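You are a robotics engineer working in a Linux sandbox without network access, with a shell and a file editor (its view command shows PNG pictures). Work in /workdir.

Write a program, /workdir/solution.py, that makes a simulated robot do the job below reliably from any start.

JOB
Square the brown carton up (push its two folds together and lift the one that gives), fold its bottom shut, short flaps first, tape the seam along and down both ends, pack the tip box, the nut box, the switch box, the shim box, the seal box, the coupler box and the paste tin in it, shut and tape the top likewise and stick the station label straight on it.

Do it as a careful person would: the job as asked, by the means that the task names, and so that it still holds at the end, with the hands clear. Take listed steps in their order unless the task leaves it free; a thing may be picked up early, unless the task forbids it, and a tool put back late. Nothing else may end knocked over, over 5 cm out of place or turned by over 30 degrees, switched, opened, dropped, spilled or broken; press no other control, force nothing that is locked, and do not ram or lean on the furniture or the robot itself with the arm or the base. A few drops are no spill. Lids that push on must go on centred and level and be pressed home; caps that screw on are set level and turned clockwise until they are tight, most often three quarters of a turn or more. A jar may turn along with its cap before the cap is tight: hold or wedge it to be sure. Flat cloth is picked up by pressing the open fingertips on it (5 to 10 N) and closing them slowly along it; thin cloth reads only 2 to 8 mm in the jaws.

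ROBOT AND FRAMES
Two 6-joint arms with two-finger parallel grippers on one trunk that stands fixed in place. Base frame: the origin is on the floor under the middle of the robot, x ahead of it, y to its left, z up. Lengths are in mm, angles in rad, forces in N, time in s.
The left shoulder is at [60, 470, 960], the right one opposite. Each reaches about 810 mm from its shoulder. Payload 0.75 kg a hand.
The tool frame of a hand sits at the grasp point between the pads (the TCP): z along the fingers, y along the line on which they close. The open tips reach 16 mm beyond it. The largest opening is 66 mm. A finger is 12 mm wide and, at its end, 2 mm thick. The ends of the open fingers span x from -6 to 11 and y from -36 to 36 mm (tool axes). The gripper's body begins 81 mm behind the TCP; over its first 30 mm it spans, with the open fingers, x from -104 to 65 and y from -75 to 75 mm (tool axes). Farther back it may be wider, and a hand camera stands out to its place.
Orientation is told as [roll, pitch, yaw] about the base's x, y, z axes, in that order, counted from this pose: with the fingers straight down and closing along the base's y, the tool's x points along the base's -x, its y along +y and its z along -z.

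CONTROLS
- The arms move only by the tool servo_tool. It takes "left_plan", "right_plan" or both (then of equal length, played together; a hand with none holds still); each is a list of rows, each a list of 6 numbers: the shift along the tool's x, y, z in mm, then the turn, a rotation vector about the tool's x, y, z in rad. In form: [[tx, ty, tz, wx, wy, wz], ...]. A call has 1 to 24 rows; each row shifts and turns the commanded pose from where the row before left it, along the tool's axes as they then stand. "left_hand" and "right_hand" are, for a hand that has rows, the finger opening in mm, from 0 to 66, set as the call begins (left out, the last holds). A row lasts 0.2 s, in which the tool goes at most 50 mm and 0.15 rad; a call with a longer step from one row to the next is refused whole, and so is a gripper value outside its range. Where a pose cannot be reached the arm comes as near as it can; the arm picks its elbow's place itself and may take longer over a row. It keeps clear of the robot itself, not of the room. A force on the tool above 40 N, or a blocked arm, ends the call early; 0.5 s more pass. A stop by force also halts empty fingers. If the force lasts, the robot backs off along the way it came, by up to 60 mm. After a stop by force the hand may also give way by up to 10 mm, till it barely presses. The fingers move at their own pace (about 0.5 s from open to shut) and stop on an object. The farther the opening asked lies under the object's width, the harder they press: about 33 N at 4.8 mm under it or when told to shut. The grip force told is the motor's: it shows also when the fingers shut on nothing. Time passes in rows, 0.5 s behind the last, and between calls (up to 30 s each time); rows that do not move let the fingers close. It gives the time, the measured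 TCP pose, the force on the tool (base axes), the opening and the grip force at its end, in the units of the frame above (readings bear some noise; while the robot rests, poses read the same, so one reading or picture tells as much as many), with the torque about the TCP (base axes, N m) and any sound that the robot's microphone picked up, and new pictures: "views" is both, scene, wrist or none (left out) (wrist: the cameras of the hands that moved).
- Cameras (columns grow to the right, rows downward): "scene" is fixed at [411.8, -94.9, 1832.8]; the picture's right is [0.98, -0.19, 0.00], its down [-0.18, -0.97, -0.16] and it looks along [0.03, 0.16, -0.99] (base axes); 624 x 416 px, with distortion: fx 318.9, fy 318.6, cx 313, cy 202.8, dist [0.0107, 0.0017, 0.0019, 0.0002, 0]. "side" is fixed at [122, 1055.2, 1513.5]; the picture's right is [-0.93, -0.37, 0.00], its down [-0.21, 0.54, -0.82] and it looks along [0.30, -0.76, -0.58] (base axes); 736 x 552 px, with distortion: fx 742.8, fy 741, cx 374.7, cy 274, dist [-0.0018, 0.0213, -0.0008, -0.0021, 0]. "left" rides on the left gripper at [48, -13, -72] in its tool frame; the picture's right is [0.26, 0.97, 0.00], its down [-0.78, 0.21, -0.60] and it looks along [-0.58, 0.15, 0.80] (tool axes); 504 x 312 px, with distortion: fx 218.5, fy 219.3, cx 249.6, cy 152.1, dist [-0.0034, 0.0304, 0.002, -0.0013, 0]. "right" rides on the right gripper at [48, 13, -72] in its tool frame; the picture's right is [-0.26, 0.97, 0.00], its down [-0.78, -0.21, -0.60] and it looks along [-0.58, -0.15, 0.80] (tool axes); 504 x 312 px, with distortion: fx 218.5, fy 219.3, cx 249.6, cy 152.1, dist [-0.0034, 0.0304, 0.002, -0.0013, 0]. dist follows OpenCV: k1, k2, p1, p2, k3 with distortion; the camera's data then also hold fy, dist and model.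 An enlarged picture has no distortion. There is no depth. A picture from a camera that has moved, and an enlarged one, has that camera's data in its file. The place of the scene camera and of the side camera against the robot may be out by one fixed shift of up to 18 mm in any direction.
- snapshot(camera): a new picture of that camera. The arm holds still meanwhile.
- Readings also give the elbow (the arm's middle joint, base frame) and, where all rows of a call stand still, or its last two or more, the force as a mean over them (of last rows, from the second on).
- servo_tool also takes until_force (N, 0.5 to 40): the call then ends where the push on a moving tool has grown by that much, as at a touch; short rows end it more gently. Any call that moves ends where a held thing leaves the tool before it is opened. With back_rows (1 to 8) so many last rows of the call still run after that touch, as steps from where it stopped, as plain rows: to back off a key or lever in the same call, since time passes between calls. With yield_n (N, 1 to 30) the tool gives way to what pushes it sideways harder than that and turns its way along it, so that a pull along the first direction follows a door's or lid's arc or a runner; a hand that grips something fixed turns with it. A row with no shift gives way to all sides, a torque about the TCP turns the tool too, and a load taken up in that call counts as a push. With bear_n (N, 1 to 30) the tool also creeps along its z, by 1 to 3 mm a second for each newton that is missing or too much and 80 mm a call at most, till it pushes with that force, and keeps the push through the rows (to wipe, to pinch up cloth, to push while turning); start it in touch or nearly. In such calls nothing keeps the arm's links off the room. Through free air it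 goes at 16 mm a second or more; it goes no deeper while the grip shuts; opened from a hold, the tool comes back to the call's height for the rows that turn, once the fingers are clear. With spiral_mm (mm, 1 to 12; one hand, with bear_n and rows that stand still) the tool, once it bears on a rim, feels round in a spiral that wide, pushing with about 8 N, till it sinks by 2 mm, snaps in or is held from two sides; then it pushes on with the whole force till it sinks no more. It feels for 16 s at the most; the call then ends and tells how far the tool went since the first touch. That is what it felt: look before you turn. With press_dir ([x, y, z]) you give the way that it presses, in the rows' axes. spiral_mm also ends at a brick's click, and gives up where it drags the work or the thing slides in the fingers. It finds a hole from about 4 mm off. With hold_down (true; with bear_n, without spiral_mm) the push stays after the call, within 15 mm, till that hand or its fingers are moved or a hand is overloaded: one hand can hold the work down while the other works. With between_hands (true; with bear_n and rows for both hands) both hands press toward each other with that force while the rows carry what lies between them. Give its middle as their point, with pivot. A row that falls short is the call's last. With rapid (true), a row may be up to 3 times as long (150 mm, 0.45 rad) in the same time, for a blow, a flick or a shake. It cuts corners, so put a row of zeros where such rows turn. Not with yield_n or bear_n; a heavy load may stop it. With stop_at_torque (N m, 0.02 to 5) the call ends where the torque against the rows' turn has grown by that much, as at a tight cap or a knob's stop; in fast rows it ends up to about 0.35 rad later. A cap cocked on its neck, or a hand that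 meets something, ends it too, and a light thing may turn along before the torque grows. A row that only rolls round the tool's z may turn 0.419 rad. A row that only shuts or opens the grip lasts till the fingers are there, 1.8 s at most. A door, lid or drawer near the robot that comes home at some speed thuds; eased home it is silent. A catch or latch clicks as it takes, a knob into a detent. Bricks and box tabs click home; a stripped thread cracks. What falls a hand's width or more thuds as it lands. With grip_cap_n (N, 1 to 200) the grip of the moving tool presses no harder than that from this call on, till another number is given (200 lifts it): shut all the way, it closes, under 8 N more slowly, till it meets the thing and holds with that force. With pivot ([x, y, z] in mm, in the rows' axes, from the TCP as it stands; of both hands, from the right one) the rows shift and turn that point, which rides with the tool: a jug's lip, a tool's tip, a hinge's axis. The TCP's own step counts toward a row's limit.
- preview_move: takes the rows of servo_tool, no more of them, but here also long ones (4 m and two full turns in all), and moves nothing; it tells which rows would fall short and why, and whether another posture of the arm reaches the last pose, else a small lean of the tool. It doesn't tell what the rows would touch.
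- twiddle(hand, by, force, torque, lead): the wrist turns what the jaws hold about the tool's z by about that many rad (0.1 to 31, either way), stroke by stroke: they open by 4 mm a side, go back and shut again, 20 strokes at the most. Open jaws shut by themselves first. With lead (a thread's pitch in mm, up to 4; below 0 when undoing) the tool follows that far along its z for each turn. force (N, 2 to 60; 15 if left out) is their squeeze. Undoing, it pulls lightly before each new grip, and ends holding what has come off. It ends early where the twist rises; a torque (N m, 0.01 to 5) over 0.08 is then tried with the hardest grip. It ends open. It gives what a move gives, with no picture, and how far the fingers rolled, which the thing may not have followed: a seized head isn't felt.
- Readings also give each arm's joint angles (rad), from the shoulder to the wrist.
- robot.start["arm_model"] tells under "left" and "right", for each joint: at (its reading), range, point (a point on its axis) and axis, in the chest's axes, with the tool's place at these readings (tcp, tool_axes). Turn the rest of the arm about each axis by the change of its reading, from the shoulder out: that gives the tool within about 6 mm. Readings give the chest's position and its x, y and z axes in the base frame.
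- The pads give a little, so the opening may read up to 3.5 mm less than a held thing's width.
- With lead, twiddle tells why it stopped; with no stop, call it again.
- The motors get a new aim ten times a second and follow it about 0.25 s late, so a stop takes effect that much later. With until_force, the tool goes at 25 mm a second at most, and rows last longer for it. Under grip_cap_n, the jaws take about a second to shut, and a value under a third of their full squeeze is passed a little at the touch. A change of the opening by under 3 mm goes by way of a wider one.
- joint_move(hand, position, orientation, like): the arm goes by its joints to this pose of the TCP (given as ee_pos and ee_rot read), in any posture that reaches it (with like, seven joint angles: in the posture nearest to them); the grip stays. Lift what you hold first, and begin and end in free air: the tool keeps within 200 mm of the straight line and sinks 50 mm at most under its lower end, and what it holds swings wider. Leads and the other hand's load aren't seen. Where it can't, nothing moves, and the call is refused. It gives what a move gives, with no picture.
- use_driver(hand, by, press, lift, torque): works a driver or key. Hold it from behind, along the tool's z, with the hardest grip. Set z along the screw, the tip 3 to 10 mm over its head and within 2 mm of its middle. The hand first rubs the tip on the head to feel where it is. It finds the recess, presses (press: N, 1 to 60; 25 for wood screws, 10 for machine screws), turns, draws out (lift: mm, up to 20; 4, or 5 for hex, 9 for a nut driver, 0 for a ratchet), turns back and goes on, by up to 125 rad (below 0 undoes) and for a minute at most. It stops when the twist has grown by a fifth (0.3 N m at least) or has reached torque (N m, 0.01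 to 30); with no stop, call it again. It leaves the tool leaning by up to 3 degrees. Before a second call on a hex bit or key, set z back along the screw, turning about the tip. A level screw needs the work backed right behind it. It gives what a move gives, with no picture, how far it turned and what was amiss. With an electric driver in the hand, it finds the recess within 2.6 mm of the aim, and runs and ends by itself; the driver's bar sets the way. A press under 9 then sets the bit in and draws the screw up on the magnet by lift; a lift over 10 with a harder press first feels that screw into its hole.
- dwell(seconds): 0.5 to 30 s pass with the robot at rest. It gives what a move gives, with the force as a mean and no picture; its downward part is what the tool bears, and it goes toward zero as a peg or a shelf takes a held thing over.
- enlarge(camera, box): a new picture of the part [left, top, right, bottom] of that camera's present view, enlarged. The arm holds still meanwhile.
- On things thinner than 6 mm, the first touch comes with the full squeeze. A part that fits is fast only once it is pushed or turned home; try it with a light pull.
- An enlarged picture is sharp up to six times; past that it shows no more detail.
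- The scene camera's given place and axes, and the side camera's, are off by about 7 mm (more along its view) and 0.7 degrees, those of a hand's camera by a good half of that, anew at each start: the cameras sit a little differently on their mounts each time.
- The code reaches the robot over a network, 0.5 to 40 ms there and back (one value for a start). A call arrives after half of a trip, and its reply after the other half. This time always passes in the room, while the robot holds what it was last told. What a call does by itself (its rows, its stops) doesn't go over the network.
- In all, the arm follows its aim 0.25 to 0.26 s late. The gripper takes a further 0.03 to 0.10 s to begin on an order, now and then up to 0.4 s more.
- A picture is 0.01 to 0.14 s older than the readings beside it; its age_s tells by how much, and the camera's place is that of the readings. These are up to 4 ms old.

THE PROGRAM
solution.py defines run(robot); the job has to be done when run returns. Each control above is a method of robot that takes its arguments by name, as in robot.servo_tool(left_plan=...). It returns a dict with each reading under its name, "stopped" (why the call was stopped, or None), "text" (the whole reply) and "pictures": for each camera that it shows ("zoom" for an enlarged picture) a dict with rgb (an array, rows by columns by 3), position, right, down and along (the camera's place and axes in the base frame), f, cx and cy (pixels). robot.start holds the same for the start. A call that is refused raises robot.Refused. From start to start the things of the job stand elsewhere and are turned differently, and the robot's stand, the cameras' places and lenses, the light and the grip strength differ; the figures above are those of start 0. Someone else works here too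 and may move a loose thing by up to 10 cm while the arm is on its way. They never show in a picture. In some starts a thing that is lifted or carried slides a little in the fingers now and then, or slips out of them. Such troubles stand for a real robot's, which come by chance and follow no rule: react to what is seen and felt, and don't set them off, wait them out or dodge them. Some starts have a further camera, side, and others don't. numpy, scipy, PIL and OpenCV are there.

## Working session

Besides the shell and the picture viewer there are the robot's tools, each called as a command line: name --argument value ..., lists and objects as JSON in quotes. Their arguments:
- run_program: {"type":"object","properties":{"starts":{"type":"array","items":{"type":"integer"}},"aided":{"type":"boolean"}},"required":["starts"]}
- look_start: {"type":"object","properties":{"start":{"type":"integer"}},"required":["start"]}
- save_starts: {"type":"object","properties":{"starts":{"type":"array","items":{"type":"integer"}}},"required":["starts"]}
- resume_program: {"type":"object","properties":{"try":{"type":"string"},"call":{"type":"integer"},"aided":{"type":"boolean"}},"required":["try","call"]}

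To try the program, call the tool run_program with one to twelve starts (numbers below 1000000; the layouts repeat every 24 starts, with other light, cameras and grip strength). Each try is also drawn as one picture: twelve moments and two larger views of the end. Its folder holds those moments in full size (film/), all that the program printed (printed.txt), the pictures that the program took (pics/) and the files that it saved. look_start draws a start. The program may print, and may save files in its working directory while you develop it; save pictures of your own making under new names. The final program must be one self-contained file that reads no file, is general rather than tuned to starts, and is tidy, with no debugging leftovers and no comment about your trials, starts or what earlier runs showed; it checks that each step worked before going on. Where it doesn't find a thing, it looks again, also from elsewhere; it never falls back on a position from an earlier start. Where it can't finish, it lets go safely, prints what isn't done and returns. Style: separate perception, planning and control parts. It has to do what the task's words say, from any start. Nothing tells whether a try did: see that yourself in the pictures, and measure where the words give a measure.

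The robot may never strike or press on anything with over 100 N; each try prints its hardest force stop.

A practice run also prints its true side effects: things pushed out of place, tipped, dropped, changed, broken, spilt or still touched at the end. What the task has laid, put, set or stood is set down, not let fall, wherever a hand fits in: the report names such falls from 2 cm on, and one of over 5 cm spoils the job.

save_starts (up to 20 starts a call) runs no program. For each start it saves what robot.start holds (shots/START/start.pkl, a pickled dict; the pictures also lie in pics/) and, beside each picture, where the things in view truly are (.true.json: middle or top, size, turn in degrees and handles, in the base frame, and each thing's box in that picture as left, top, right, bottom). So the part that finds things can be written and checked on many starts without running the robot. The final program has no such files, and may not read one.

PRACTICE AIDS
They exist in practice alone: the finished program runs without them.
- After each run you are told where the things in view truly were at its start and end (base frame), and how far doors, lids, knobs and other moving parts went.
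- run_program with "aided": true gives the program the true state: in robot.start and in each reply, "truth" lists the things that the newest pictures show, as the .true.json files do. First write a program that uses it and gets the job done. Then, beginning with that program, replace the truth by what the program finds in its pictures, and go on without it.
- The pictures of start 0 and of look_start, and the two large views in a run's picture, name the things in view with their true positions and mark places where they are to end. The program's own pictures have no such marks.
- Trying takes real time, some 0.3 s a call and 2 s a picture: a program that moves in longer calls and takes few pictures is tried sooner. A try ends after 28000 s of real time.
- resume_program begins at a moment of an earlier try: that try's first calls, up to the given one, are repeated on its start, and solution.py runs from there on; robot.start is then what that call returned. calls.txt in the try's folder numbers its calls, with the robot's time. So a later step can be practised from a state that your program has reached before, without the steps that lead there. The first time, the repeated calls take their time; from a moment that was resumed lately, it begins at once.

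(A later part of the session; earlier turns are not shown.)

```bash
cd /workdir && cat src/plan.py
```

```text
# ---------------------------------------------------------------------------
# Planning
# ---------------------------------------------------------------------------

# The table top, the robot's platform and the feet of its arms.
FURNITURE = [(vec(*centre), np.eye(3), vec(*half)) for centre, half in (
    ((700, 0, TABLE - 100), (480, 900, 100)), ((0, 0, 803), (180, 620, 30)),
    ((60, 470, 900), (70, 70, 90)), ((60, -470, 900), (70, 70, 90)))]

# The stages of taping that ask most of the arm's reach: the roller's place along and above the seam, and the gun's tilt.
TAPING = ((-160, -50, 0), (-130, 17, 10), (135, -5, 46), (150, -55, 44))

Plan = namedtuple('Plan', 'score way track')


class Planner:
    """Chooses ways for the arms that keep them clear of the things, of each other and of their limits."""

    def __init__(self, arms):
        self.arms = list(arms)
        self.things = []
        self.random = np.random.default_rng(0)

    def obstacles(self, without=(), extra=()):
        return Blocks(FURNITURE + [block for thing in self.things if thing not in without for block in thing.blocks()]
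                      + list(extra))

    def partner(self, arm):
        """The spheres of the other arm."""
        other, = (a for a in self.arms if a is not arm)
        return arm_spheres(other, other.joints)

    @staticmethod
    def clearance(arm, joints, blocks, partner=None, opening=None, touching=False):
        """The least distance of an arm from the blocks, the other arm and itself."""
        centres, radii = arm_spheres(arm, joints, opening)
        loose = slice(FINGERTIPS * touching, -4)
        distances = [blocks.distance(centres[loose]) - radii[loose],
                     cdist(centres[:-13], centres[-10:]) - radii[:-13, None] - radii[-10:] + 12]
        if partner is not None:
            distances.append(cdist(centres, partner[0]) - radii[:, None] - partner[1] - 8)
        return min(d.min() for d in distances)

    def rate(self, arm, joints, poses, scenes, partner=None, opening=None):
        """How good a way is, from 0 (just possible) to 1, and its track of joint angles."""
        track = arm.trace(joints, poses)
        if track is None:
            return -np.inf, None
        margins = [arm.slack(track) / 0.25, (0.62 - np.abs(np.diff(track, axis=0)).max()) / 0.3,
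                   np.abs(track[:, 4]).min() / 0.25]
        places = np.array([arm.pose_at(q)[0] for q in track])
        room = [self.clearance(arm, arm.nearest(pose, track[np.linalg.norm(places - pose[0], axis=1).argmin()]),
                               blocks, partner, opening, touching=True)
                for pose, blocks in zip(poses, scenes if isinstance(scenes, list) else itertools.repeat(scenes))]
        margins = np.minimum([*margins, min(room) / 10], 1)
        return 0.7 * margins.min() + 0.3 * margins.mean() * (margins.min() > 0), track

    def choose(self, arm, grasp, stages, options, scenes, partner=None, opening=None, like=None):
        """The best plan for going through the poses grasp(*stage, **option).

        options lists each parameter's values, the preferred ones first. The arm may
        begin in either posture, unless like gives joint angles to keep near to.
        """
        best = Plan(-np.inf, None, None)
        for ranks in sorted(itertools.product(*(range(len(values)) for values in options.values())), key=sum):
            cost = 0.04 * sum(ranks)
            if best.score > 0.96 - cost:
                break
            way = functools.partial(grasp, **{key: options[key][rank] for key, rank in zip(options, ranks)})
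            if any(max(map(arm.slack, arm.postures(way(*stage))), default=-1) < 0.02 for stage in (stages[0], stages[-1])):
                continue
            poses = [way(*stage) for stage in stages]
            postures = arm.postures(poses[0])
            for joints in postures if like is None else [min(postures, key=lambda q: np.abs(q - like).sum())]:
                score, track = self.rate(arm, joints, poses, scenes, partner, opening)
                score -= cost + 0.004 * np.abs(joints - arm.joints).sum()
                best = max(best, Plan(score, way, track), key=lambda plan: plan.score)
        return best

    def bench(self, carton, gun, arm, edge):
        """The place and yaw to which the carton can slide so that the tape gun has the easiest run along it."""
        def strain(place):
            poses = [roll_gun(carton.moved(*place), gun, *stage) for stage in TAPING]
            reach = max(np.linalg.norm(drawn_back(pose, arm.HAND)[0] - arm.shoulder) for pose in poses)
            return max(reach, 545) + 0.05 * np.linalg.norm((place - carton.state[:3]) * (1, 1, 3))

        hand = compose(gun.pose, (vec(-275, 34.5, 0), np.eye(3))) + (vec(35, 80, 30),)
        others = Blocks([hand] + [block for thing in self.things if thing is not carton for block in thing.blocks()])
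        outline = rectangle(Carton.END, Carton.WIDTH / 2 + Carton.THICK, TABLE + 20, 25, 1)[0]
        places = itertools.product(max(375, edge + 110) + np.arange(0, 61, 15), range(-130, 1, 10), (135, 145, 155))
        for place in sorted(places, key=strain):
            if all(others.distance(pose[0] * (1, 1, 0) + outline @ pose[1].T).min() > 14 * share
                   for pose, share in carriage(carton, *place, 0)[:1:-1]):
                return place
        raise Failed('there is no room for taping')

    def route(self, arm, goal, opening=None):
        """Joint angles by which an arm can swing to the goal through free air, or None."""
        blocks, partner, start = self.obstacles(), self.partner(arm), arm.joints
        ends = [(q, self.clearance(arm, q, blocks, partner, opening)) for q in (start, goal)]

        def free(a, b):
            for joints in np.linspace(a, b, 3 + int(self.sweep(a, b) / 20))[1:]:
                need = min(30, *(room - 3 + 0.15 * self.sweep(q, joints) for q, room in ends))
                if arm.slack(joints) < -0.1 or self.clearance(arm, joints, blocks, partner, opening) < need:
                    return False
            return True

        lifts = sorted(itertools.product((0, 0.15, 0.3, 0.5, 0.8), repeat=2), key=lambda k: sum(k) + np.count_nonzero(k))
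        detours = [[q - vec(0, k, 0, 0, 0, 0) for q, k in zip((start, goal), lift) if k] for lift in lifts]
        noise = self.random.normal(size=(150, 2, 6)) * vec(0.25, 0.3, 0.3, 0.3, 0.4, 0.3)
        detours += [list(np.array([start, goal]) + n - vec(0, 0.4, 0, 0, 0, 0)) for n in noise]
        for detour in detours:
            stops = [start, *detour, goal]
            if all(arm.slack(q) > 0 for q in detour) and all(map(free, stops, stops[1:])):
                return [q for a, b in zip(stops, stops[1:]) for q in self.split(arm, a, b)]
        return None

    @staticmethod
    def sweep(a, b):
        """About how far the hand's parts go between two postures."""
        return np.linalg.norm((b - a) * vec(550, 550, 450, 200, 220, 120))

    def split(self, arm, a, b):
        """Cuts a swing into pieces that keep near enough to a straight line for the robot to take them as they are."""
        first, middle, last = (arm.pose_at(q)[0] for q in (a, (a + b) / 2, b))
        if np.linalg.norm(middle - (first + last) / 2) < 150 and middle[2] > min(first[2], last[2]) - 30:
            return [b]
        return self.split(arm, a, (a + b) / 2) + self.split(arm, (a + b) / 2, b)


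def swept(arm, track, opening=None):
    """The spheres of an arm all along a track."""
    return tuple(map(np.concatenate, zip(*(arm_spheres(arm, joints, opening) for joints in track[::2]))))


def raised(arm, height):
    """The arm's target lifted to that height, and drawn in as far as its reach needs."""
    place, axes = arm.target
    wrist = vec(*place[:2], height) - axes[:, 2] * arm.HAND - arm.shoulder
    share = min(1, np.sqrt(560 ** 2 - wrist[2] ** 2) / np.hypot(*wrist[:2]))
    return vec(*(place[:2] + wrist[:2] * (share - 1)), height), axes


def drawn_back(pose, distance):
    return shifted(pose, -pose[1][:, 2] * distance)


def viewpoints(arm, place):
    """Postures, as unlike as can be, from which an arm's camera sees a place."""
    for toward, down, roll, wrist in ((0, 30, 135, 0), (120, 30, 135, 0), (90, 30, -135, 0), (60, 30, 135, 1),
                                      (90, 30, 90, 1), (60, 50, 0, 1), (120, 30, 135, 1), (0, 50, 0, 1)):
        postures = arm.postures(tip_at(place, aim(toward * arm.sign, down, roll * arm.sign), (-70, -12 * arm.sign, 250)))
        if postures and arm.slack(postures[wrist]) > 0:
            yield postures[wrist]


def carriage(carton, x, y, yaw, roll):
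    """The carton's poses on its way to a new place, each with the share of the way that is done."""
    start, (old_yaw, old_roll), way = carton.pose, carton.state[[2, carton.ROLL]], []
    for share in np.linspace(0, 1, 7):
        axes = turn(EZ, old_yaw + (yaw - old_yaw) * share) @ turn(EX, old_roll + roll * share)
        place = vec(*(start[0][:2] * (1 - share) + vec(x, y) * share), carton.rest_height(axes))
        way.append(((place + EZ * (20 if roll else 3), axes), share))
    return [(start, 0), *way, ((place, axes), 1)]


# The ways in which a hand meets a thing. Each gives a tool pose; the planner chooses the keyword parameters.

def press_flat(carton, up, *, side, lean):
    """Open fingertips on the middle of the flat carton."""
    return tip_at(carton.pose[0] + EZ * (7 + up), aim(carton.state[2] + side, 90 - lean))


def stop_fold(carton, inward, up, lean, *, along):
    """Shut fingers standing on the table at the flat carton's left fold."""
    place, axes = carton.pose
    return tip_at(vec(*place[:2], TABLE + up) + axes @ vec(216 - inward, 0, along), aim(carton.state[2], 90 + lean))


def fork_fold(carton, skew, inward, up=0.0, *, along):
    """Open jaws with the lower tip at the carton's right fold, as that rises to the given angle."""
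    place, axes = carton.pose
    spot = vec(*place[:2], TABLE + carton.THICK) + axes @ vec(inward - 35 - carton.WIDTH * cosd(skew),
                                                             up + carton.WIDTH * sind(skew), along)
    return tip_at(spot, aim(carton.state[2], np.interp(skew, (0, 15, 45, 90), (75, 72, 55, 45)), 90),
                  (0, -31, TIP))


def hold_wall(side, pose, share, off=0.0, up=0.0, *, spin, first, last):
    """Open fingertips, both on a short wall. The hand's slant goes from first to last on the way."""
    out, slant = EX * (2 - side), first + (last - first) * share
    hand = np.column_stack([np.cross(out, EZ), EZ, -out]) @ turn(EZ, spin) @ turn(EY, slant)
    spot = out * (Carton.LENGTH / 2 + Carton.THICK + off + 5.5 * sind(abs(slant)))
    return shifted(compose(pose, tip_at(spot, hand)), EZ * up)


def touch_wall(side, pose, share, off=0.0, up=0.0, *, spin, out, first, last):
    """Shut fingertips on a short wall. The wrist's lean to the near side goes from first to last on the way."""
    hand = leaning(spin, out * (2 - side), first + (last - first) * share)
    spot = vec((2 - side) * (Carton.LENGTH / 2 + Carton.THICK + 1 + off + 5.5 * abs(hand[0, 0])), 0, 10)
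    return shifted(compose(pose, tip_at(spot, hand)), EZ * up)


def on_flap(carton, side, angle, along, reach, off, hand):
    """Shut fingertips on the outside of a flap, so far from its hinge."""
    place, axes = carton.hinge(side, angle)
    along *= np.sign(axes[:2, 0].sum())
    spot = place + axes @ vec(along, 2.5 + 5.5 * abs(hand[:, 0] @ axes[:, 1]) + off, reach)
    return compose(carton.pose, tip_at(spot, hand))


def push_short(carton, side, angle, off=0.0, *, spin, out, near):
    """Fingertips that follow a short flap down, the hand rising upright as they go."""
    out = np.interp(angle, (0, 90, 135), (out + 40, out + 15, out))
    return on_flap(carton, side, angle, 0, 66, off, leaning(spin, out * (2 - side), near))


def pinch_far(carton, angle, back=0.0, *, pitch):
    """Jaws on the head end of the far flap."""
    place, axes = carton.hinge(FAR, angle)
    return compose(carton.pose, tip_at(place + axes @ vec(-92 - back, 0, 60), turn(-EX, angle) @ aim(180, pitch)))


def wedge_shorts(carton, up, *, pitch):
    """Open fingers in the gap between the short flaps, which their backs hold down."""
    spot = vec(0, -12 + max(0, up - 30) / 2, Carton.HINGE[HEAD] + up)
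    return compose(carton.pose, tip_at(spot, aim(-90, pitch)))


def push_near(carton, angle, off=0.0, *, toward):
    """Fingertips that follow the near flap down."""
    return on_flap(carton, NEAR, angle, -10, 66, off, aim(toward, 25 + angle / 6))


def straddle(carton, angle, off=0.0, *, pitch):
    """Open fingertips that bring the far flap down and end on both sides of the seam."""
    return shifted(on_flap(carton, FAR, angle, 65, 60, off, aim(180, pitch)), carton.pose[1][:, 1] * 27)


def hold_far(carton, up, *, toward, pitch):
    """Open fingertips on the shut far flap, clear of the tape's way."""
    return compose(carton.pose, tip_at((10, -62, Carton.TOP + 5.5 * cosd(pitch) + up), aim(toward, pitch)))


def roll_gun(carton, gun, along, up, tilt=0.0):
    """The gun nose down over the seam, its roller so far along it and above it, its handle tilted ahead.

    It is canted a little, so that pressing seats its tail in the palm.
    """
    nose = -vec(sind(tilt), 0, cosd(tilt))
    axes = np.column_stack([nose, np.cross(EY, nose), EY]) @ turn(EY, 1)
    return compose(compose(carton.pose, (vec(along, 0, Carton.TOP + up), axes)), gun.grip)


def pick_gun(gun, up, *, askew):
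    """Jaws on the gun's handle, at its place on the table."""
    spot = gun.hold[:3] + vec(max(0, up - 35) / 2, 0, up)
    return compose(gun.home, tip_at(spot, aim(askew, max(gun.hold[3], gun.HOLD[3]), 180)))


def carry_gun(gun, carton, share, *, height, swerve):
    """The gun between its place and the carton. The jaws stay level, and its weight keeps its tail in the palm."""
    first, last = (drawn_back(pose, Arm.HAND)[0] for pose in (compose(gun.home, gun.grip),
                                                             roll_gun(carton, gun, *TAPING[0])))
    wrist = last + (first + (90, -swerve, 0) - last) * (1 - share ** vec(1, 2, 1))
    wrist[2] = np.interp(share, (0.7, 1), (height, last[2]))
    yaw, pitch = np.interp(share, (0, 0.8), (-20, carton.state[2] - 270)), np.interp(share, (0.6, 1), (55, 90))
    return tip_at(wrist, turn(EZ, yaw) @ turn(EY, pitch) @ gun.grip[1], -EZ * Arm.HAND)


def pick_good(good, up, *, spin):
    """Jaws across a good on the table."""
    return compose((good.pose[0] + EZ * up, turn(EZ, good.state[2] + spin)), good.grip)


def stow_good(carton, good, up, out=0.0, *, shift):
    """A held good with its lowest edge so far above the carton's floor, and the hand's body between the long flaps."""
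    along, _, tilt = good.slot
    axes = turn(EX, tilt)
    body = axes @ drawn_back(good.grip, 88)[0]
    spot = vec(along, np.sign(tilt) * (out + shift) - body[1], np.abs(axes[2]) @ good.size / 2 - Carton.FLOOR + up)
    return compose(compose(carton.pose, (spot, axes)), good.grip)


def pinch_label(label, ahead, up, *, roll, pitch):
    """Jaws, one above the other, so far over the label's free end."""
    return compose(label.pose, tip_at((ahead - Label.HALF[0], 0, up), aim(0, pitch, roll)))


def lay_label(carton, ahead, up, *, spin, side, roll):
    """Jaws that hold the label's end over its place beside the seam."""
    spot = turn(EZ, spin) @ vec(ahead + 14 - Label.HALF[0], 44 * side, Carton.TOP + up)
    return compose(carton.pose, tip_at(spot, aim(spin, 35, roll)))
```

```bash
cd /workdir && cat src/job.py
```

```text
# ---------------------------------------------------------------------------
# The job
# ---------------------------------------------------------------------------

PARKED = vec(-0.3, -0.5, 2.0, 0, 1.2, 0)
HANGING = vec(0.4, 0, 1.7, 0, 1.4, -2.4)     # the right arm, about, with the tape gun hanging from it
NO_PUSH = np.zeros(3)
ASKEW = dict(askew=(0, -5, 5, -9, 9))
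SHARES = list(zip(np.linspace(0, 1, 9)))
ALONG_FOLD = dict(along=(0, -18, 18, -36, 36))


class Job:
    """The steps of the job, and what they know of the things."""

    def __init__(self, robot):
        self.rig = Rig(robot)
        self.left, self.right = self.rig.left, self.rig.right
        self.eyes = Eyes(self.rig)
        self.planner = Planner(self.rig.arms.values())
        self.carton, self.gun, self.label = Carton(), Gun(), Label()
        self.goods = [Good(*entry) for entry in GOODS]
        self.edge = None

    def steps(self):
        def closing(end):
            return [(f'folding the short {end} flaps', self.fold_short_flaps),
                    ('turning the carton to the tape gun', self.present),
                    (f'folding the long {end} flaps', self.fold_long_flaps),
                    ('fetching the tape gun', self.fetch_gun),
                    (f'taping the {end}', self.tape),
                    ('putting the tape gun back', self.return_gun)]

        return [('finding the things', self.survey),
                ('squaring the carton up', self.square),
                ('standing it on its top', self.stand),
                *closing('bottom'),
                ('sliding the carton back', self.slide_back),
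                ('turning it over', self.turn_over),
                *((f'packing the {good.name}', functools.partial(self.pack, good)) for good in self.goods),
                *closing('top'),
                ('sticking the label on', self.stick_label),
                ('pressing the label down', self.press_label)]

    # Moving about and looking

    def travel(self, arm, joints, opening=None):
        if opening not in (None, arm.asked):
            self.rig.grip(arm, opening)
        for _ in range(3):
            route = self.planner.route(arm, joints)
            if route and all(self.rig.swing(arm, stop) for stop in route):
                return
        raise Failed(f'the {arm.name} arm has no free way')

    def park(self, *arms):
        for arm in arms:
            if np.abs(arm.joints - PARKED).max() > 0.1:
                self.travel(arm, PARKED)

    def plan(self, arm, grasp, stages, options, scenes=None, **how):
        plan = self.planner.choose(arm, grasp, stages, options, scenes or self.planner.obstacles(), **how)
        if plan.score < -0.6:
            raise Failed(f'the {arm.name} hand has no room to work')
        return plan

    def approach(self, arm, opening, grasp, stages, options, scenes=None, **how):
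        """Plans a grasp, takes the arm to its first stage and gives the chosen way."""
        plan = self.plan(arm, grasp, stages, options, scenes, opening=opening, **how)
        self.travel(arm, plan.track[0], opening)
        return plan.way

    def reach_for(self, thing, arm, *plan, cameras=('scene',), **how):
        """Approaches a thing, and anew if it has been moved meanwhile. Gives the chosen way."""
        for _ in range(4):
            before, way = thing.pose, self.approach(arm, *plan, **how)
            joints = arm.goal
            self.find(thing, cameras=cameras)
            distance, angle = gap(before, thing.pose)
            if distance < 15 and angle < 0.15 and arm.goal is joints:
                return way
        raise Failed(f'the {thing.name} cannot be kept in sight')

    def around(self, carton=None, pose=None):
        """The obstacles with the carton in another state or pose, or without it."""
        return self.planner.obstacles([self.carton], carton.blocks(pose) if carton else ())

    def find(self, thing, span=110, cameras=('scene',), **how):
        """Finds a thing with the scene camera or, with the arms out of the way, from several sides."""
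        how['taken'] = [good for good in self.goods if thing in self.goods and good is not thing
                        and good in self.planner.things]
        if any(self.eyes.locate(thing, (camera,), span, **how) for camera in cameras):
            return
        self.park(*(arm for arm in (self.left, self.right) if not arm.busy))
        if self.eyes.locate(thing, span=span + 120, **how):
            return
        arm = self.left if thing.state[1] > 0 else self.right
        for joints in viewpoints(arm, thing.middle + EZ * 50):
            if not arm.busy and self.planner.route(arm, joints):
                self.travel(arm, joints)
                if self.eyes.locate(thing, (arm.name,), span + 60, **how):
                    return
        raise Failed(f'the {thing.name} is not to be seen')

    def look(self, *cameras, flaps=(3, 3, 3, 3)):
        """Measures the open carton without moving the arms. Tells whether it was seen."""
        return self.eyes.locate(self.carton, ('scene', *cameras), spreads=(4, 0.5, 1, *flaps))

    # The steps

    def survey(self):
        self.rig.move(raised(self.left, 1100), raised(self.right, 1100))
        self.park(self.left, self.right)
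        overview = self.eyes.picture('scene', vec(450, 0, TABLE), 560)
        overview.camera.grey = table_grey([overview])
        things = [self.carton, self.gun, self.label, *self.goods]
        self.planner.things = []
        for thing in things:
            self.find(thing, 130 if thing is self.carton else 220)
            self.planner.things.append(thing)
        board = Board()
        if self.eyes.locate(board, span=160):
            self.planner.things.append(board)
        pictures = [self.eyes.picture('scene', self.carton.middle, self.carton.VIEW)]
        believed = overview.camera.pose()
        for arm in (self.left, self.right):
            for joints in viewpoints(arm, self.carton.middle):
                self.travel(arm, joints)
                pictures.append(self.eyes.picture(arm.name))
            self.park(arm)
        if not self.eyes.calibrate(self.carton, pictures):
            raise Failed('the cameras do not agree on the carton')
        correction = compose(overview.camera.pose(), inverse(believed))
        for thing in self.planner.things[1:]:
            thing.state[:2] = compose(correction, thing.pose)[0][:2]
        for thing in things[1:]:
            self.find(thing)
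        self.edge = table_edge(overview)

    def fold_plans(self, carton):
        """The plans of both hands for opening the flat carton."""
        return (self.planner.choose(self.left, functools.partial(stop_fold, carton),
                                    [(0, 80, 25), (0, 1, 25), (30, 1, 30)], ALONG_FOLD, self.around(), opening=0),
                self.planner.choose(self.right, functools.partial(fork_fold, carton),
                                    [(0, -10, 110), (0, -10, -3), (15, 0), *((a, -25) for a in range(45, 136, 30))],
                                    ALONG_FOLD, self.around(), opening=62))

    def make_room(self):
        """Slides the flat carton a little where the fingers would not fit in beside its folds."""
        carton, others = self.carton, Blocks([b for thing in self.planner.things[1:] for b in thing.blocks()])
        slides = itertools.product(range(-24, 25, 12), range(-25, 76, 25), (0, -6, 6))
        for sideways, ahead, yaw in sorted(slides, key=lambda slide: np.linalg.norm(np.multiply(slide, (1, 1, 5)))):
            goal = carton.moved(*(carton.pose[0] + carton.pose[1] @ vec(sideways, 0, ahead))[:2], carton.state[2] + yaw)
            outline = goal.pose[0] + rectangle(206, 137, 0, 30, 1)[0] @ turn(EZ, goal.state[2]).T
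            if others.distance(outline).min() > 8 and min(plan.score for plan in self.fold_plans(goal)) > 0.45:
                break
        else:
            raise Failed('there is no room round the flat carton')
        if sideways or ahead or yaw:
            press = self.approach(self.right, 66, press_flat, [(carton, 50), (carton, 0), (goal, 0), (goal, 50)],
                                  dict(side=(0, -45), lean=(10, 20, 30)))
            self.find(carton)
            self.rig.go(self.right, press(carton, 0), speed=80)
            self.rig.go(self.right, [press(carton, -2), press(goal, -2)], push=-6 * EZ, speed=60)
            self.rig.go(self.right, [press(goal, 0), press(goal, 90)], push=NO_PUSH)
            carton.state[:] = goal.state
            self.find(carton)

    def square(self):
        """Pushes the folds together, lifts the right one and bends the carton well past square, so that it stays."""
        rig, left, right, carton = self.rig, self.left, self.right, self.carton
        for _ in range(3):
            plans = self.fold_plans(carton)
            if min(plan.score for plan in plans) > 0.2:
                break
            self.make_room()
        self.travel(left, plans[0].track[0], 0)
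        self.travel(right, plans[1].track[0], 62)
        stop, fork = (plan.way for plan in plans)
        self.find(carton)
        rig.move([stop(0, 80, 25), stop(0, 20, 25)], [fork(0, -10, 110), fork(0, -10, 60)])
        rig.move(stop(0, 1, 25), fork(0, -10, -7), speed=60)
        up = 1.5 + right.give[2]
        rig.go(right, fork(0, -10, up), speed=40)
        up -= right.give[2]
        rig.go(right, [fork(0, -8, up), fork(0, 2, up)], speed=40)
        line = unit((stop(0, 0, 25)[0] - fork(0, 0)[0]) * (1, 1, 0))
        rig.move(left.target, right.target, speed=40, push=dict(left=-18 * line, right=18 * line))
        rig.go(right, fork(10, 3), speed=50)
        rig.move([left.target] * 2, [fork(20, 3), fork(30, 3)], speed=60, push=dict(left=-9 * line, right=9 * line))
        rise = ((40, 0, 25), (50, 8, 25), (60, 16, 26), (70, 24, 28), (82, 30, 30))     # angle, slide, lean
        rig.move([stop(slide, 3, lean) for _, slide, lean in rise], [fork(a, 3 - slide) for a, slide, _ in rise],
                 speed=60, push=dict(left=-5 * line, right=5 * line - 2 * EZ))
        rig.go(right, right.target, push=3.5 * line - 8 * EZ)
        rig.go(left, [stop(15, 18, 30), stop(-10, 70, 30), stop(-110, 160, 25)], push=NO_PUSH)
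        rig.go(right, [fork(a, -27) for a in range(93, 136, 7)], push=line - 5 * EZ, speed=70)
        rig.pause(10)
        rig.go(right, [fork(a, -27) for a in range(135, 89, -9)], push=-5 * EZ, speed=70)
        rig.go(right, [right.target, drawn_back(right.target, 80)], push=NO_PUSH, speed=60)
        carton.state[:2] += line[:2] * 42
        carton.state[carton.SKEW] = 84
        if not self.look('left') or carton.state[carton.SKEW] < 70:
            raise Failed('the carton did not stay open')

    def carry(self, x, y, yaw, roll=0, force=5.0):
        """Takes the carton between both hands to another place: sliding it, or rolling it about its length."""
        rig, carton = self.rig, self.carton
        if roll:
            slants = (0, 15, -15, 30, -30, 42, -42)
            grasp, opening, options = hold_wall, 56, dict(spin=(90, -90, 135, -135, 45, -45), first=slants, last=slants)
        else:
            leans = (0, 20, -20, 40, -40)
            grasp, opening, options = touch_wall, 0, dict(spin=(0, 180), out=(45, 60, 35), first=leans, last=leans)
        stages = carriage(carton, x, y, yaw, roll)
        stages = [(*stages[0], 25, 20), *stages, (*stages[-1], 25, 20)]
        scenes = [self.around(carton, stage[0]) for stage in stages]
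        holds = [self.approach(arm, opening, functools.partial(grasp, side), stages, options, scenes)
                 for arm, side in ((self.left, HEAD), (self.right, TAIL))]
        self.look()
        stages = carriage(carton, x, y, yaw, roll)

        def move(*stages, squeeze=0.0, **how):
            ways = [[hold(*stage) for stage in stages] for hold in holds]
            inward = unit(ways[1][len(stages) // 2][0] - ways[0][len(stages) // 2][0]) * squeeze
            rig.move(*ways, push=dict(left=inward, right=-inward), **how)

        move((*stages[0], 14))
        move(stages[0], speed=50)
        move(stages[0], squeeze=force)
        for first in (1, 5):
            move(*stages[first:first + 4], squeeze=force, speed=130)
        move(stages[-1], speed=50)
        move((*stages[-1], 12), (*stages[-1], 25, 20), speed=80)
        carton.state[carton.SKEW] = 90
        carton.rest_at(x, y, yaw, round((carton.state[carton.ROLL] + roll) / 90) * 90)
        if not self.look():
            raise Failed('the carton does not stand as it was set down')

    def present(self):
        self.carry(*self.planner.bench(self.carton, self.gun, self.right, self.edge),
                   force=10 if self.carton.lower.min() > 45 else 5)

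    def stand(self):
        self.carry(max(400, self.edge + 100), 35, 92, 90)

    def slide_back(self):
        self.carry(max(375, self.edge + 100), 20, 92)

    def turn_over(self):
        self.carry(max(365, self.edge + 88), 65, 92, 180)

    def fold_short_flaps(self, limit=135):
        """Folds both short flaps at once, so that the carton stays put, and past level, so that they stay down."""
        rig, carton = self.rig, self.carton
        angles = np.linspace(0, limit, 8)
        stages = [(0, 20), *zip(angles)]
        scenes = [self.around(carton.folded(carton.flaps[FAR], a, carton.flaps[NEAR], a)) for a, *_ in stages]
        options = dict(spin=(0, 180), out=(26, 33), near=(0, 10))
        right = self.plan(self.right, functools.partial(push_short, carton, TAIL), stages, options, scenes, opening=0)
        left = self.plan(self.left, functools.partial(push_short, carton, HEAD), stages, options, scenes, opening=0,
                         partner=swept(self.right, right.track, 0))
        self.travel(self.left, left.track[0], 0)
        self.travel(self.right, right.track[0], 0)
        self.look()

        def move(*stages, **how):
            rig.move(*([plan.way(*stage) for stage in stages] for plan in (left, right)), **how)

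        move((0, 20), *zip(angles[:4]), speed=90)
        move(*zip(angles[4:]), speed=70, push=dict(left=-3 * EZ, right=-3 * EZ))
        rig.pause(8)
        move(*zip(angles[:2:-1]), (angles[2], 10), push=dict(left=NO_PUSH, right=NO_PUSH))
        carton.flaps[[HEAD, TAIL]] = 75
        self.look(*HANDS, flaps=(3, 10, 3, 10))

    def fold_long_flaps(self):
        """Holds the short flaps down until the far flap is over them, and ends with the left hand on the seam."""
        rig, left, right, carton = self.rig, self.left, self.right, self.carton

        def scenes(*pairs):
            return [self.around(carton.folded(far, 90, near, 90)) for far, near in pairs]

        pinch = self.approach(left, 30, functools.partial(pinch_far, carton), [(0, 55), (0,), (42,), (70,)],
                              dict(pitch=(15, 25, 5)), self.around())
        wedge = self.approach(right, 66, functools.partial(wedge_shorts, carton), [(120,), (-5,)],
                              dict(pitch=(72, 80)), self.around())
        self.look(*HANDS)
        across = carton.pose[1][:, 1]
        rig.move([pinch(0, 45), pinch(0)], [wedge(100), wedge(30)], speed=90)
        rig.go(right, wedge(-5), speed=40)
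        rig.grip(left, 0)
        rig.go(left, [pinch(a) for a in (15, 30, 42)], speed=80, push=1.5 * across - EZ)
        rig.go(right, [wedge(20), wedge(120)], 40)
        rig.go(left, [pinch(55), pinch(70)], speed=80, push=-3 * EZ)
        carton.flaps[:] = 70, 88, 0, 88
        fold = self.approach(right, 0, functools.partial(push_near, carton), [(0, 25), (45,), (90,)],
                             dict(toward=(-70, -55, -85)), scenes((70, 0), (70, 45), (70, 90)))
        rig.go(right, fold(0))
        rig.move([left.target] * 3, [fold(a) for a in (15, 30, 45)], speed=70,
                 push=dict(left=2 * across - 3 * EZ, right=-1.5 * across))
        rig.move([left.target] * 3, [fold(a) for a in (60, 75, 90)], speed=70, push=dict(left=-3 * EZ, right=-8 * EZ))
        rig.go(left, [pinch(55), pinch(40)], push=NO_PUSH)
        rig.grip(left, 30)
        rig.go(left, pinch(40, 45))
        hold = self.plan(left, functools.partial(straddle, carton), [(40, 20), (90,)], dict(pitch=(38, 48)),
                         scenes((40, 90), (90, 90)), opening=52, like=left.joints).way
        rig.go(left, [shifted(hold(40, 25), carton.pose[1][:, 0] * 70), hold(40, 15)], 52)
        carton.flaps[:] = 40, 90, 90, 90
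        self.look(flaps=(6, 0, 0, 0))
        rig.go(left, [hold(a) for a in (50, 70, 90)], speed=70, push=-5 * EZ)
        rig.bear(left, 20)
        rig.go(right, [fold(90, 10), drawn_back(fold(90, 40), 80)], push=NO_PUSH)
        carton.flaps[:] = 90
        if left.pose[0][2] - hold(90)[0][2] > 8 or not self.look():
            raise Failed('the flaps are not shut')

    def gun_way(self):
        """The plan for taking the gun from above its place to the carton."""
        return self.plan(self.right, functools.partial(carry_gun, self.gun, self.carton), SHARES,
                         dict(height=(1215, 1245, 1185), swerve=(0, 50, 100)), like=HANGING)

    def lift_gun(self):
        rig, right, gun = self.rig, self.right, self.gun
        pick = self.reach_for(gun, right, 50, functools.partial(pick_gun, gun), [(70,), (35,), (0,)], ASKEW,
                              like=HANGING)
        rig.go(right, [pick(35), pick(0)], speed=80)
        rig.grip(right, 0)
        right.take(gun.MASS, gun.spheres(), gun.grip)
        gun.arm = right
        self.planner.things.remove(gun)
        rig.go(right, [pick(35), pick(70)], speed=80)

    def fetch_gun(self):
        self.lift_gun()
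        plan = self.gun_way()
        self.travel(self.right, plan.track[0])
        self.rig.go(self.right, [plan.way(*share) for share in SHARES], speed=120)

    def tape(self):
        """Rolls the tape up the tail, along the seam and down the head, and tears it off."""
        rig, left, right, carton = self.rig, self.left, self.right, self.carton
        ahead, end, top = carton.pose[1][:, 0], Carton.END + Gun.ROLLER, Gun.ROLLER

        felt = np.zeros(3)

        def roll(*stages, speed=40, **how):
            rig.go(right, [shifted(roll_gun(carton, self.gun, *stage), felt) for stage in stages], speed=speed, **how)

        def feel():
            felt[2] = np.clip(felt[2] + right.give[2], -14, 14)

        self.eyes.measure_hold(self.gun)
        roll((-end, -55))
        roll((-end + 1, -55), push=8 * ahead, wait=2)
        roll((-end + 1, -8, 4))
        roll((-end, top + 8, 10), push=NO_PUSH)
        roll((-113, top + 8, 12), (-113, top, 12))
        roll((-113, top - 1, 12), push=-8 * EZ, wait=2)
        feel()
        roll((-113, top - 1, 12), wait=2)
        roll((10, top))
        feel()
        rig.go(left, [left.target, drawn_back(left.target, 60)], push=NO_PUSH)
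        hold = self.approach(left, 52, functools.partial(hold_far, carton), [(35,), (0,)],
                             dict(toward=(115, 100, 130), pitch=(50, 40)))
        rig.go(left, hold(0), speed=60)
        rig.bear(left, 20)
        roll((70, top, 22))
        feel()
        roll((115, top, 35))
        roll((end - 5, top, 42), push=-2 * EZ)
        roll((end, -8, 46), push=-2 * ahead)
        roll((end - 1, -9, 46), push=-8 * ahead, wait=2)
        roll((end - 1, -55, 46))
        roll((end + 15, -55, 44), push=NO_PUSH)
        roll((end + 90, -45, 20), (end + 70, 35, 10), speed=90)
        rig.go(left, [hold(0), drawn_back(hold(40), 60)], push=NO_PUSH)
        self.park(left)
        roll((-165, 35, 20), TAPING[0], speed=120)

    def return_gun(self):
        rig, right, gun = self.rig, self.right, self.gun
        way = self.gun_way().way
        rig.go(right, [way(*share) for share in SHARES[::-1]], speed=120)
        lay = self.approach(right, None, functools.partial(pick_gun, gun), [(70,), (25,)], ASKEW, like=HANGING)
        rig.go(right, lay(35), speed=80)
        rig.go(right, lay(0), speed=30)
        right.take()
        rig.go(right, right.target, wait=2)
        rig.grip(right, 50)
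        rig.go(right, [lay(35), lay(70)])
        gun.hold[:], gun.arm = gun.HOLD, None
        self.planner.things.append(gun)

    def pack(self, good):
        rig, left, carton = self.rig, self.left, self.carton
        self.park(self.right)
        pick = self.reach_for(good, left, min(good.size[1] + 18, 66), functools.partial(pick_good, good), [(70,), (0,)],
                              dict(spin=range(0, 360, 30 if good.round else 180)), cameras=('left', 'scene'))
        rig.go(left, [pick(45), pick(0)], speed=80)
        rig.grip(left, 0)
        left.take(good.MASS, good.spheres(), good.grip)
        self.planner.things.remove(good)
        rig.go(left, pick(70))
        self.look()
        stow = self.approach(left, None, functools.partial(stow_good, carton, good), [(210,), (120,), (60,), (12,)],
                             dict(shift=(-2,)))
        rig.go(left, [stow(200), stow(15)], speed=110)
        rig.go(left, stow(-1), speed=30)
        left.take()
        rig.go(left, stow(0, abs(good.slot.tilt) / 4), good.size[1] + 8 + abs(good.slot.tilt) / 3, wait=2)
        rig.go(left, [stow(35, abs(good.slot.tilt) / 4), stow(210)])

    def stick_label(self):
        rig, right, label, carton = self.rig, self.right, self.label, self.carton
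        self.look()
        lay = self.plan(right, functools.partial(lay_label, carton), [(30, 130), (0, 12), (-40, 20)],
                        dict(spin=(180, 0), side=(1, -1), roll=(90, -90)), opening=20)
        pinch = self.reach_for(label, right, 36, functools.partial(pinch_label, label), [(-35, 50), (-15, -3), (14, -3), (-6, 110)],
                               dict(roll=(lay.way.keywords['roll'],), pitch=(35, 45, 55)))
        rig.go(right, [pinch(-15, -3), pinch(14, -3)], speed=60)
        rig.grip(right, 0)
        rig.go(right, pinch(-6, 2), speed=25)
        rig.go(right, pinch(-6, 110), speed=75)
        right.take(0, np.array([(0, 0, 75, 55)]))
        self.travel(right, lay.track[0])
        rig.go(right, lay.way(30, 90))
        rig.go(right, [lay.way(100 - 100 * cosd(a), 100 * sind(a)) for a in (45, 35, 25, 15, 5)], speed=40)
        right.take()
        rig.grip(right, 20)
        rig.go(right, [lay.way(-40, 15), lay.way(-40, 80)], speed=50)

    def press_label(self):
        pass


def run(robot):
    job = Job(robot)
    for name, step in job.steps():
        step()
```

```bash
cd /workdir && cat mk && ls dev
```

```text
#!/usr/bin/env python3
# mk [last=N] [retry] [eN.py] [runs/X:step ...] | mk final
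import sys,pickle,base64,zlib
src=''.join(open(f'src/{f}.py').read() for f in('geo','ctl','things','see','plan','job'))
if 'final' not in sys.argv:
    S={};last=None;ex=''
    for a in sys.argv[1:]:
        if a.startswith('last='): last=int(a[5:])
        elif a.endswith('.py'): ex=open('dev/'+a).read()
        elif ':' in a:
            r,k=a.split(':'); key,i,n,b=pickle.load(open(f'{r}/state{k}.pkl','rb')); S[key]=(i,n,base64.b64encode(zlib.compress(b)).decode()); print(r,'call',n)
    src+=''.join(open(f'dev/{f}.py').read() for f in('dbg','truth','main'))+ex+f'\nSTATES={S!r}\nLAST={last}\nRETRY={"retry" in sys.argv}\n'
open('solution.py','w').write(src)
dbg.py
drypatch.py
e1.py
e10.py
e11.py
e12.py
e13.py
e14.py
e15.py
e16.py
e17.py
e18.py
e19.py
e2.py
e20.py
e21.py
e22.py
e23.py
e24.py
e25.py
e26.py
e27.py
e3.py
e4.py
e5.py
e6.py
e7.py
e8.py
e9.py
h1.py
h2.py
kin.py
lib0.py
main.py
off.py
rob.py
truth.py
```

```bash
cd /workdir && cat dev/harness.py 2>/dev/null | head -250; cat dry; cat dryall; cat tmp/ed.py; cat dl; cat vv; cat pv; cat mvd
```

```text
#!/usr/bin/env python3
# kinematic dry run of solution.py with perfect perception: dry start [v]
import sys,pickle,json,numpy as np,os,io,builtins
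G={'DRY':True,'__name__':'sol'}; exec(compile(open('solution.py').read(),'solution.py','exec'),G); globals().update({k:G[k] for k in('Arm','Rotation','TOOL_DOWN','rot_exp')})
arg=sys.argv[1]; LAY=pickle.load(open('tmp/layouts.pkl','rb'))[min(int(arg),12)]
st=pickle.load(open(f'shots/{arg}/start.pkl','rb')); os.chdir('tmp')
class Fake:
    class Refused(Exception): pass
    def __init__(s):
        s.start=st; s.A={h:Arm(h) for h in('left','right')}; s.t=0; s.seen=set()
        for a in s.A.values(): a.read(st)
    def attach(s,job,G):
        s.job=job; G['Eyes'].calibrate=lambda *a:True; G['table_edge']=lambda p:LAY['edge']
        if os.path.exists('../dev/drypatch.py'): exec(open('../dev/drypatch.py').read(),G)
    def locate(s,t):
        if t.name not in s.seen: t.state[:3]=LAY[t.name][:3]; s.seen.add(t.name)
        return True
    def rep(s):
        r=dict(st,text='',stopped=None,t=s.t,heard='rip snap')
        for h,a in s.A.items():
            p,R=a.chain(a.joints)[2:4]; r.update({h+'_joint angles':np.insert(a.joints,2,0),h+'_ee_pos':p,h+'_ee_rot':Rotation.from_matrix(R@TOOL_DOWN).as_euler('xyz'),h+'_grip_width':a.opening})
        return r
    def joint_move(s,hand,like,**k): q=np.delete(like,2); s.t+=1+np.abs(q-s.A[hand].joints).max(); s.A[hand].joints=q; return s.rep()
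    def servo_tool(s,**k):
        for h,a in s.A.items():
            a.opening=k.get(h+'_hand',a.opening); p,R=a.chain(a.joints)[2:4]
            for row in k.get(h+'_plan',[]):
                p,R=p+R@row[:3],R@rot_exp(row[3:]); q=a.nearest((p,R),a.joints)
                if q is None or a.slack(q)<-0.06: raise Exception(f'limit {h} {p} {q}')
                if np.abs(q-a.joints).max()>0.6: print('FAST JOINT',h,p,q-a.joints)
                a.joints=q; n=len(k[h+'_plan'])
        s.t+=0.5+0.2*n; return s.rep()
    def dwell(s,**k): return s.rep()
    def snapshot(s,**k): return s.rep()
    def enlarge(s,**k): return dict(text='',pictures={'zoom':st['pictures'][k['camera']]})
ST=[0]; f=Fake(); G['print']=lambda *a,**k:(None if 'file' in k else print(*a) if len(sys.argv)>2 or a[0][:2] in('OK','FA') else (float(a[2])<0.4 and print(ST[0],a[1][0]+a[2],a[3] and a[3][0],end='; ')) if a[0]=='plan' else ST.__setitem__(0,a[1]) if a[0]=='STEP' else None); print(arg,end=': '); G['run'](f)
#!/bin/bash
printf '%s\n' ${@:-0 1 2 3 4 5 6 7 8 9 10 11 13} | OMP_NUM_THREADS=1 OPENBLAS_NUM_THREADS=1 xargs -P2 -I{} sh -c './dry {} 2>&1 | cut -c1-700' | sort -n
def sub(f,old,new,n=1):
    p=f if '/' in f else f'src/{f}.py'; s=open(p).read(); assert s.count(old)>=1,(f,old[:60]); assert n==0 or s.count(old)==n,(f,old[:60],s.count(old)); open(p,'w').write(s.replace(old,new))
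def between(f,a,b,new):
    p=f if '/' in f else f'src/{f}.py'; s=open(p).read(); i=s.index(a); j=s.index(b,i) if b else len(s); open(p,'w').write(s[:i]+new+s[j:])
def add(f,new):
    p=f'src/{f}.py'; s=open(p).read().rstrip('\n'); open(p,'w').write(s+'\n\n\n'+new.strip('\n')+'\n\n\n')
#!/bin/bash
# dl run from to : dev log between two call numbers
awk -F'[][ ]' -v a=${2:-0} -v b=${3:-9999} '/^\[/{n=$2} n>=a&&n<=b' runs/$1/dev.txt | sed 's/  */ /g; s/\. / /g; s/\.\]/]/g; s/\[ /[/g; s/ \]/]/g; s/nan/_/g; s/-0\b/0/g; s/array//' | cut -c1-${4:-210}
#!/usr/bin/env python3
# vv cols globs : montage of files
import sys,glob,cv2,numpy as np
c,*ns=sys.argv[1:]; c=int(c); W=1500//c; H=W*2//3
fs=[f for n in ns for f in sorted(glob.glob(n))]
M=np.zeros((-(-len(fs)//c)*H,c*W,3),'u1')
for k,f in enumerate(fs):
    i=cv2.imread(f); s=min(W/i.shape[1],H/i.shape[0]); i=cv2.resize(i,(int(i.shape[1]*s),int(i.shape[0]*s)),interpolation=cv2.INTER_AREA); cv2.putText(i,f.split('start')[-1][:-4],(3,14),0,0.5,(0,255,255),1); M[k//c*H:k//c*H+i.shape[0],k%c*W:k%c*W+i.shape[1]]=i
cv2.imwrite('tmp/a.png',M)
#!/usr/bin/env python3
# pv run cols n1 n2 ... : montage of a run's pictures
import sys,glob,cv2,numpy as np
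r,c,*ns=sys.argv[1:]; c=int(c); W=1440//c; H=W*2//3
ims=[cv2.imread(f) for n in ns for f in sorted(glob.glob(f'runs/{r}*/pics/{n}*.png'))]
M=np.zeros((-(-len(ims)//c)*H,c*W,3),'u1')
for k,i in enumerate(ims):
    s=min(W/i.shape[1],H/i.shape[0]); i=cv2.resize(i,(int(i.shape[1]*s),int(i.shape[0]*s)),interpolation=cv2.INTER_AREA); M[k//c*H:k//c*H+i.shape[0],k%c*W:k%c*W+i.shape[1]]=i
cv2.imwrite('tmp/a.png',M)
#!/usr/bin/env python3
# mvd run : when things moved
import pickle,sys,numpy as np
L=pickle.load(open(f'runs/{sys.argv[1]}/log.pkl','rb')); P={}
for i,r in enumerate(L):
    for t in r.get('truth',[]):
        n=t['name']
        if 'carton' in n or (len(sys.argv)>2 and not any(k in n for k in sys.argv[2:])): continue
        c=np.array(t['centre'])
        if n in P and np.linalg.norm(c-P[n][1])>3 and P[n][1][2]<780 and (c[1]>180 or 'gun' in n): print(n,P[n][0],'->',i,P[n][1],c,t['yaw'],t['tilt'])
        P[n]=(i,c)
```

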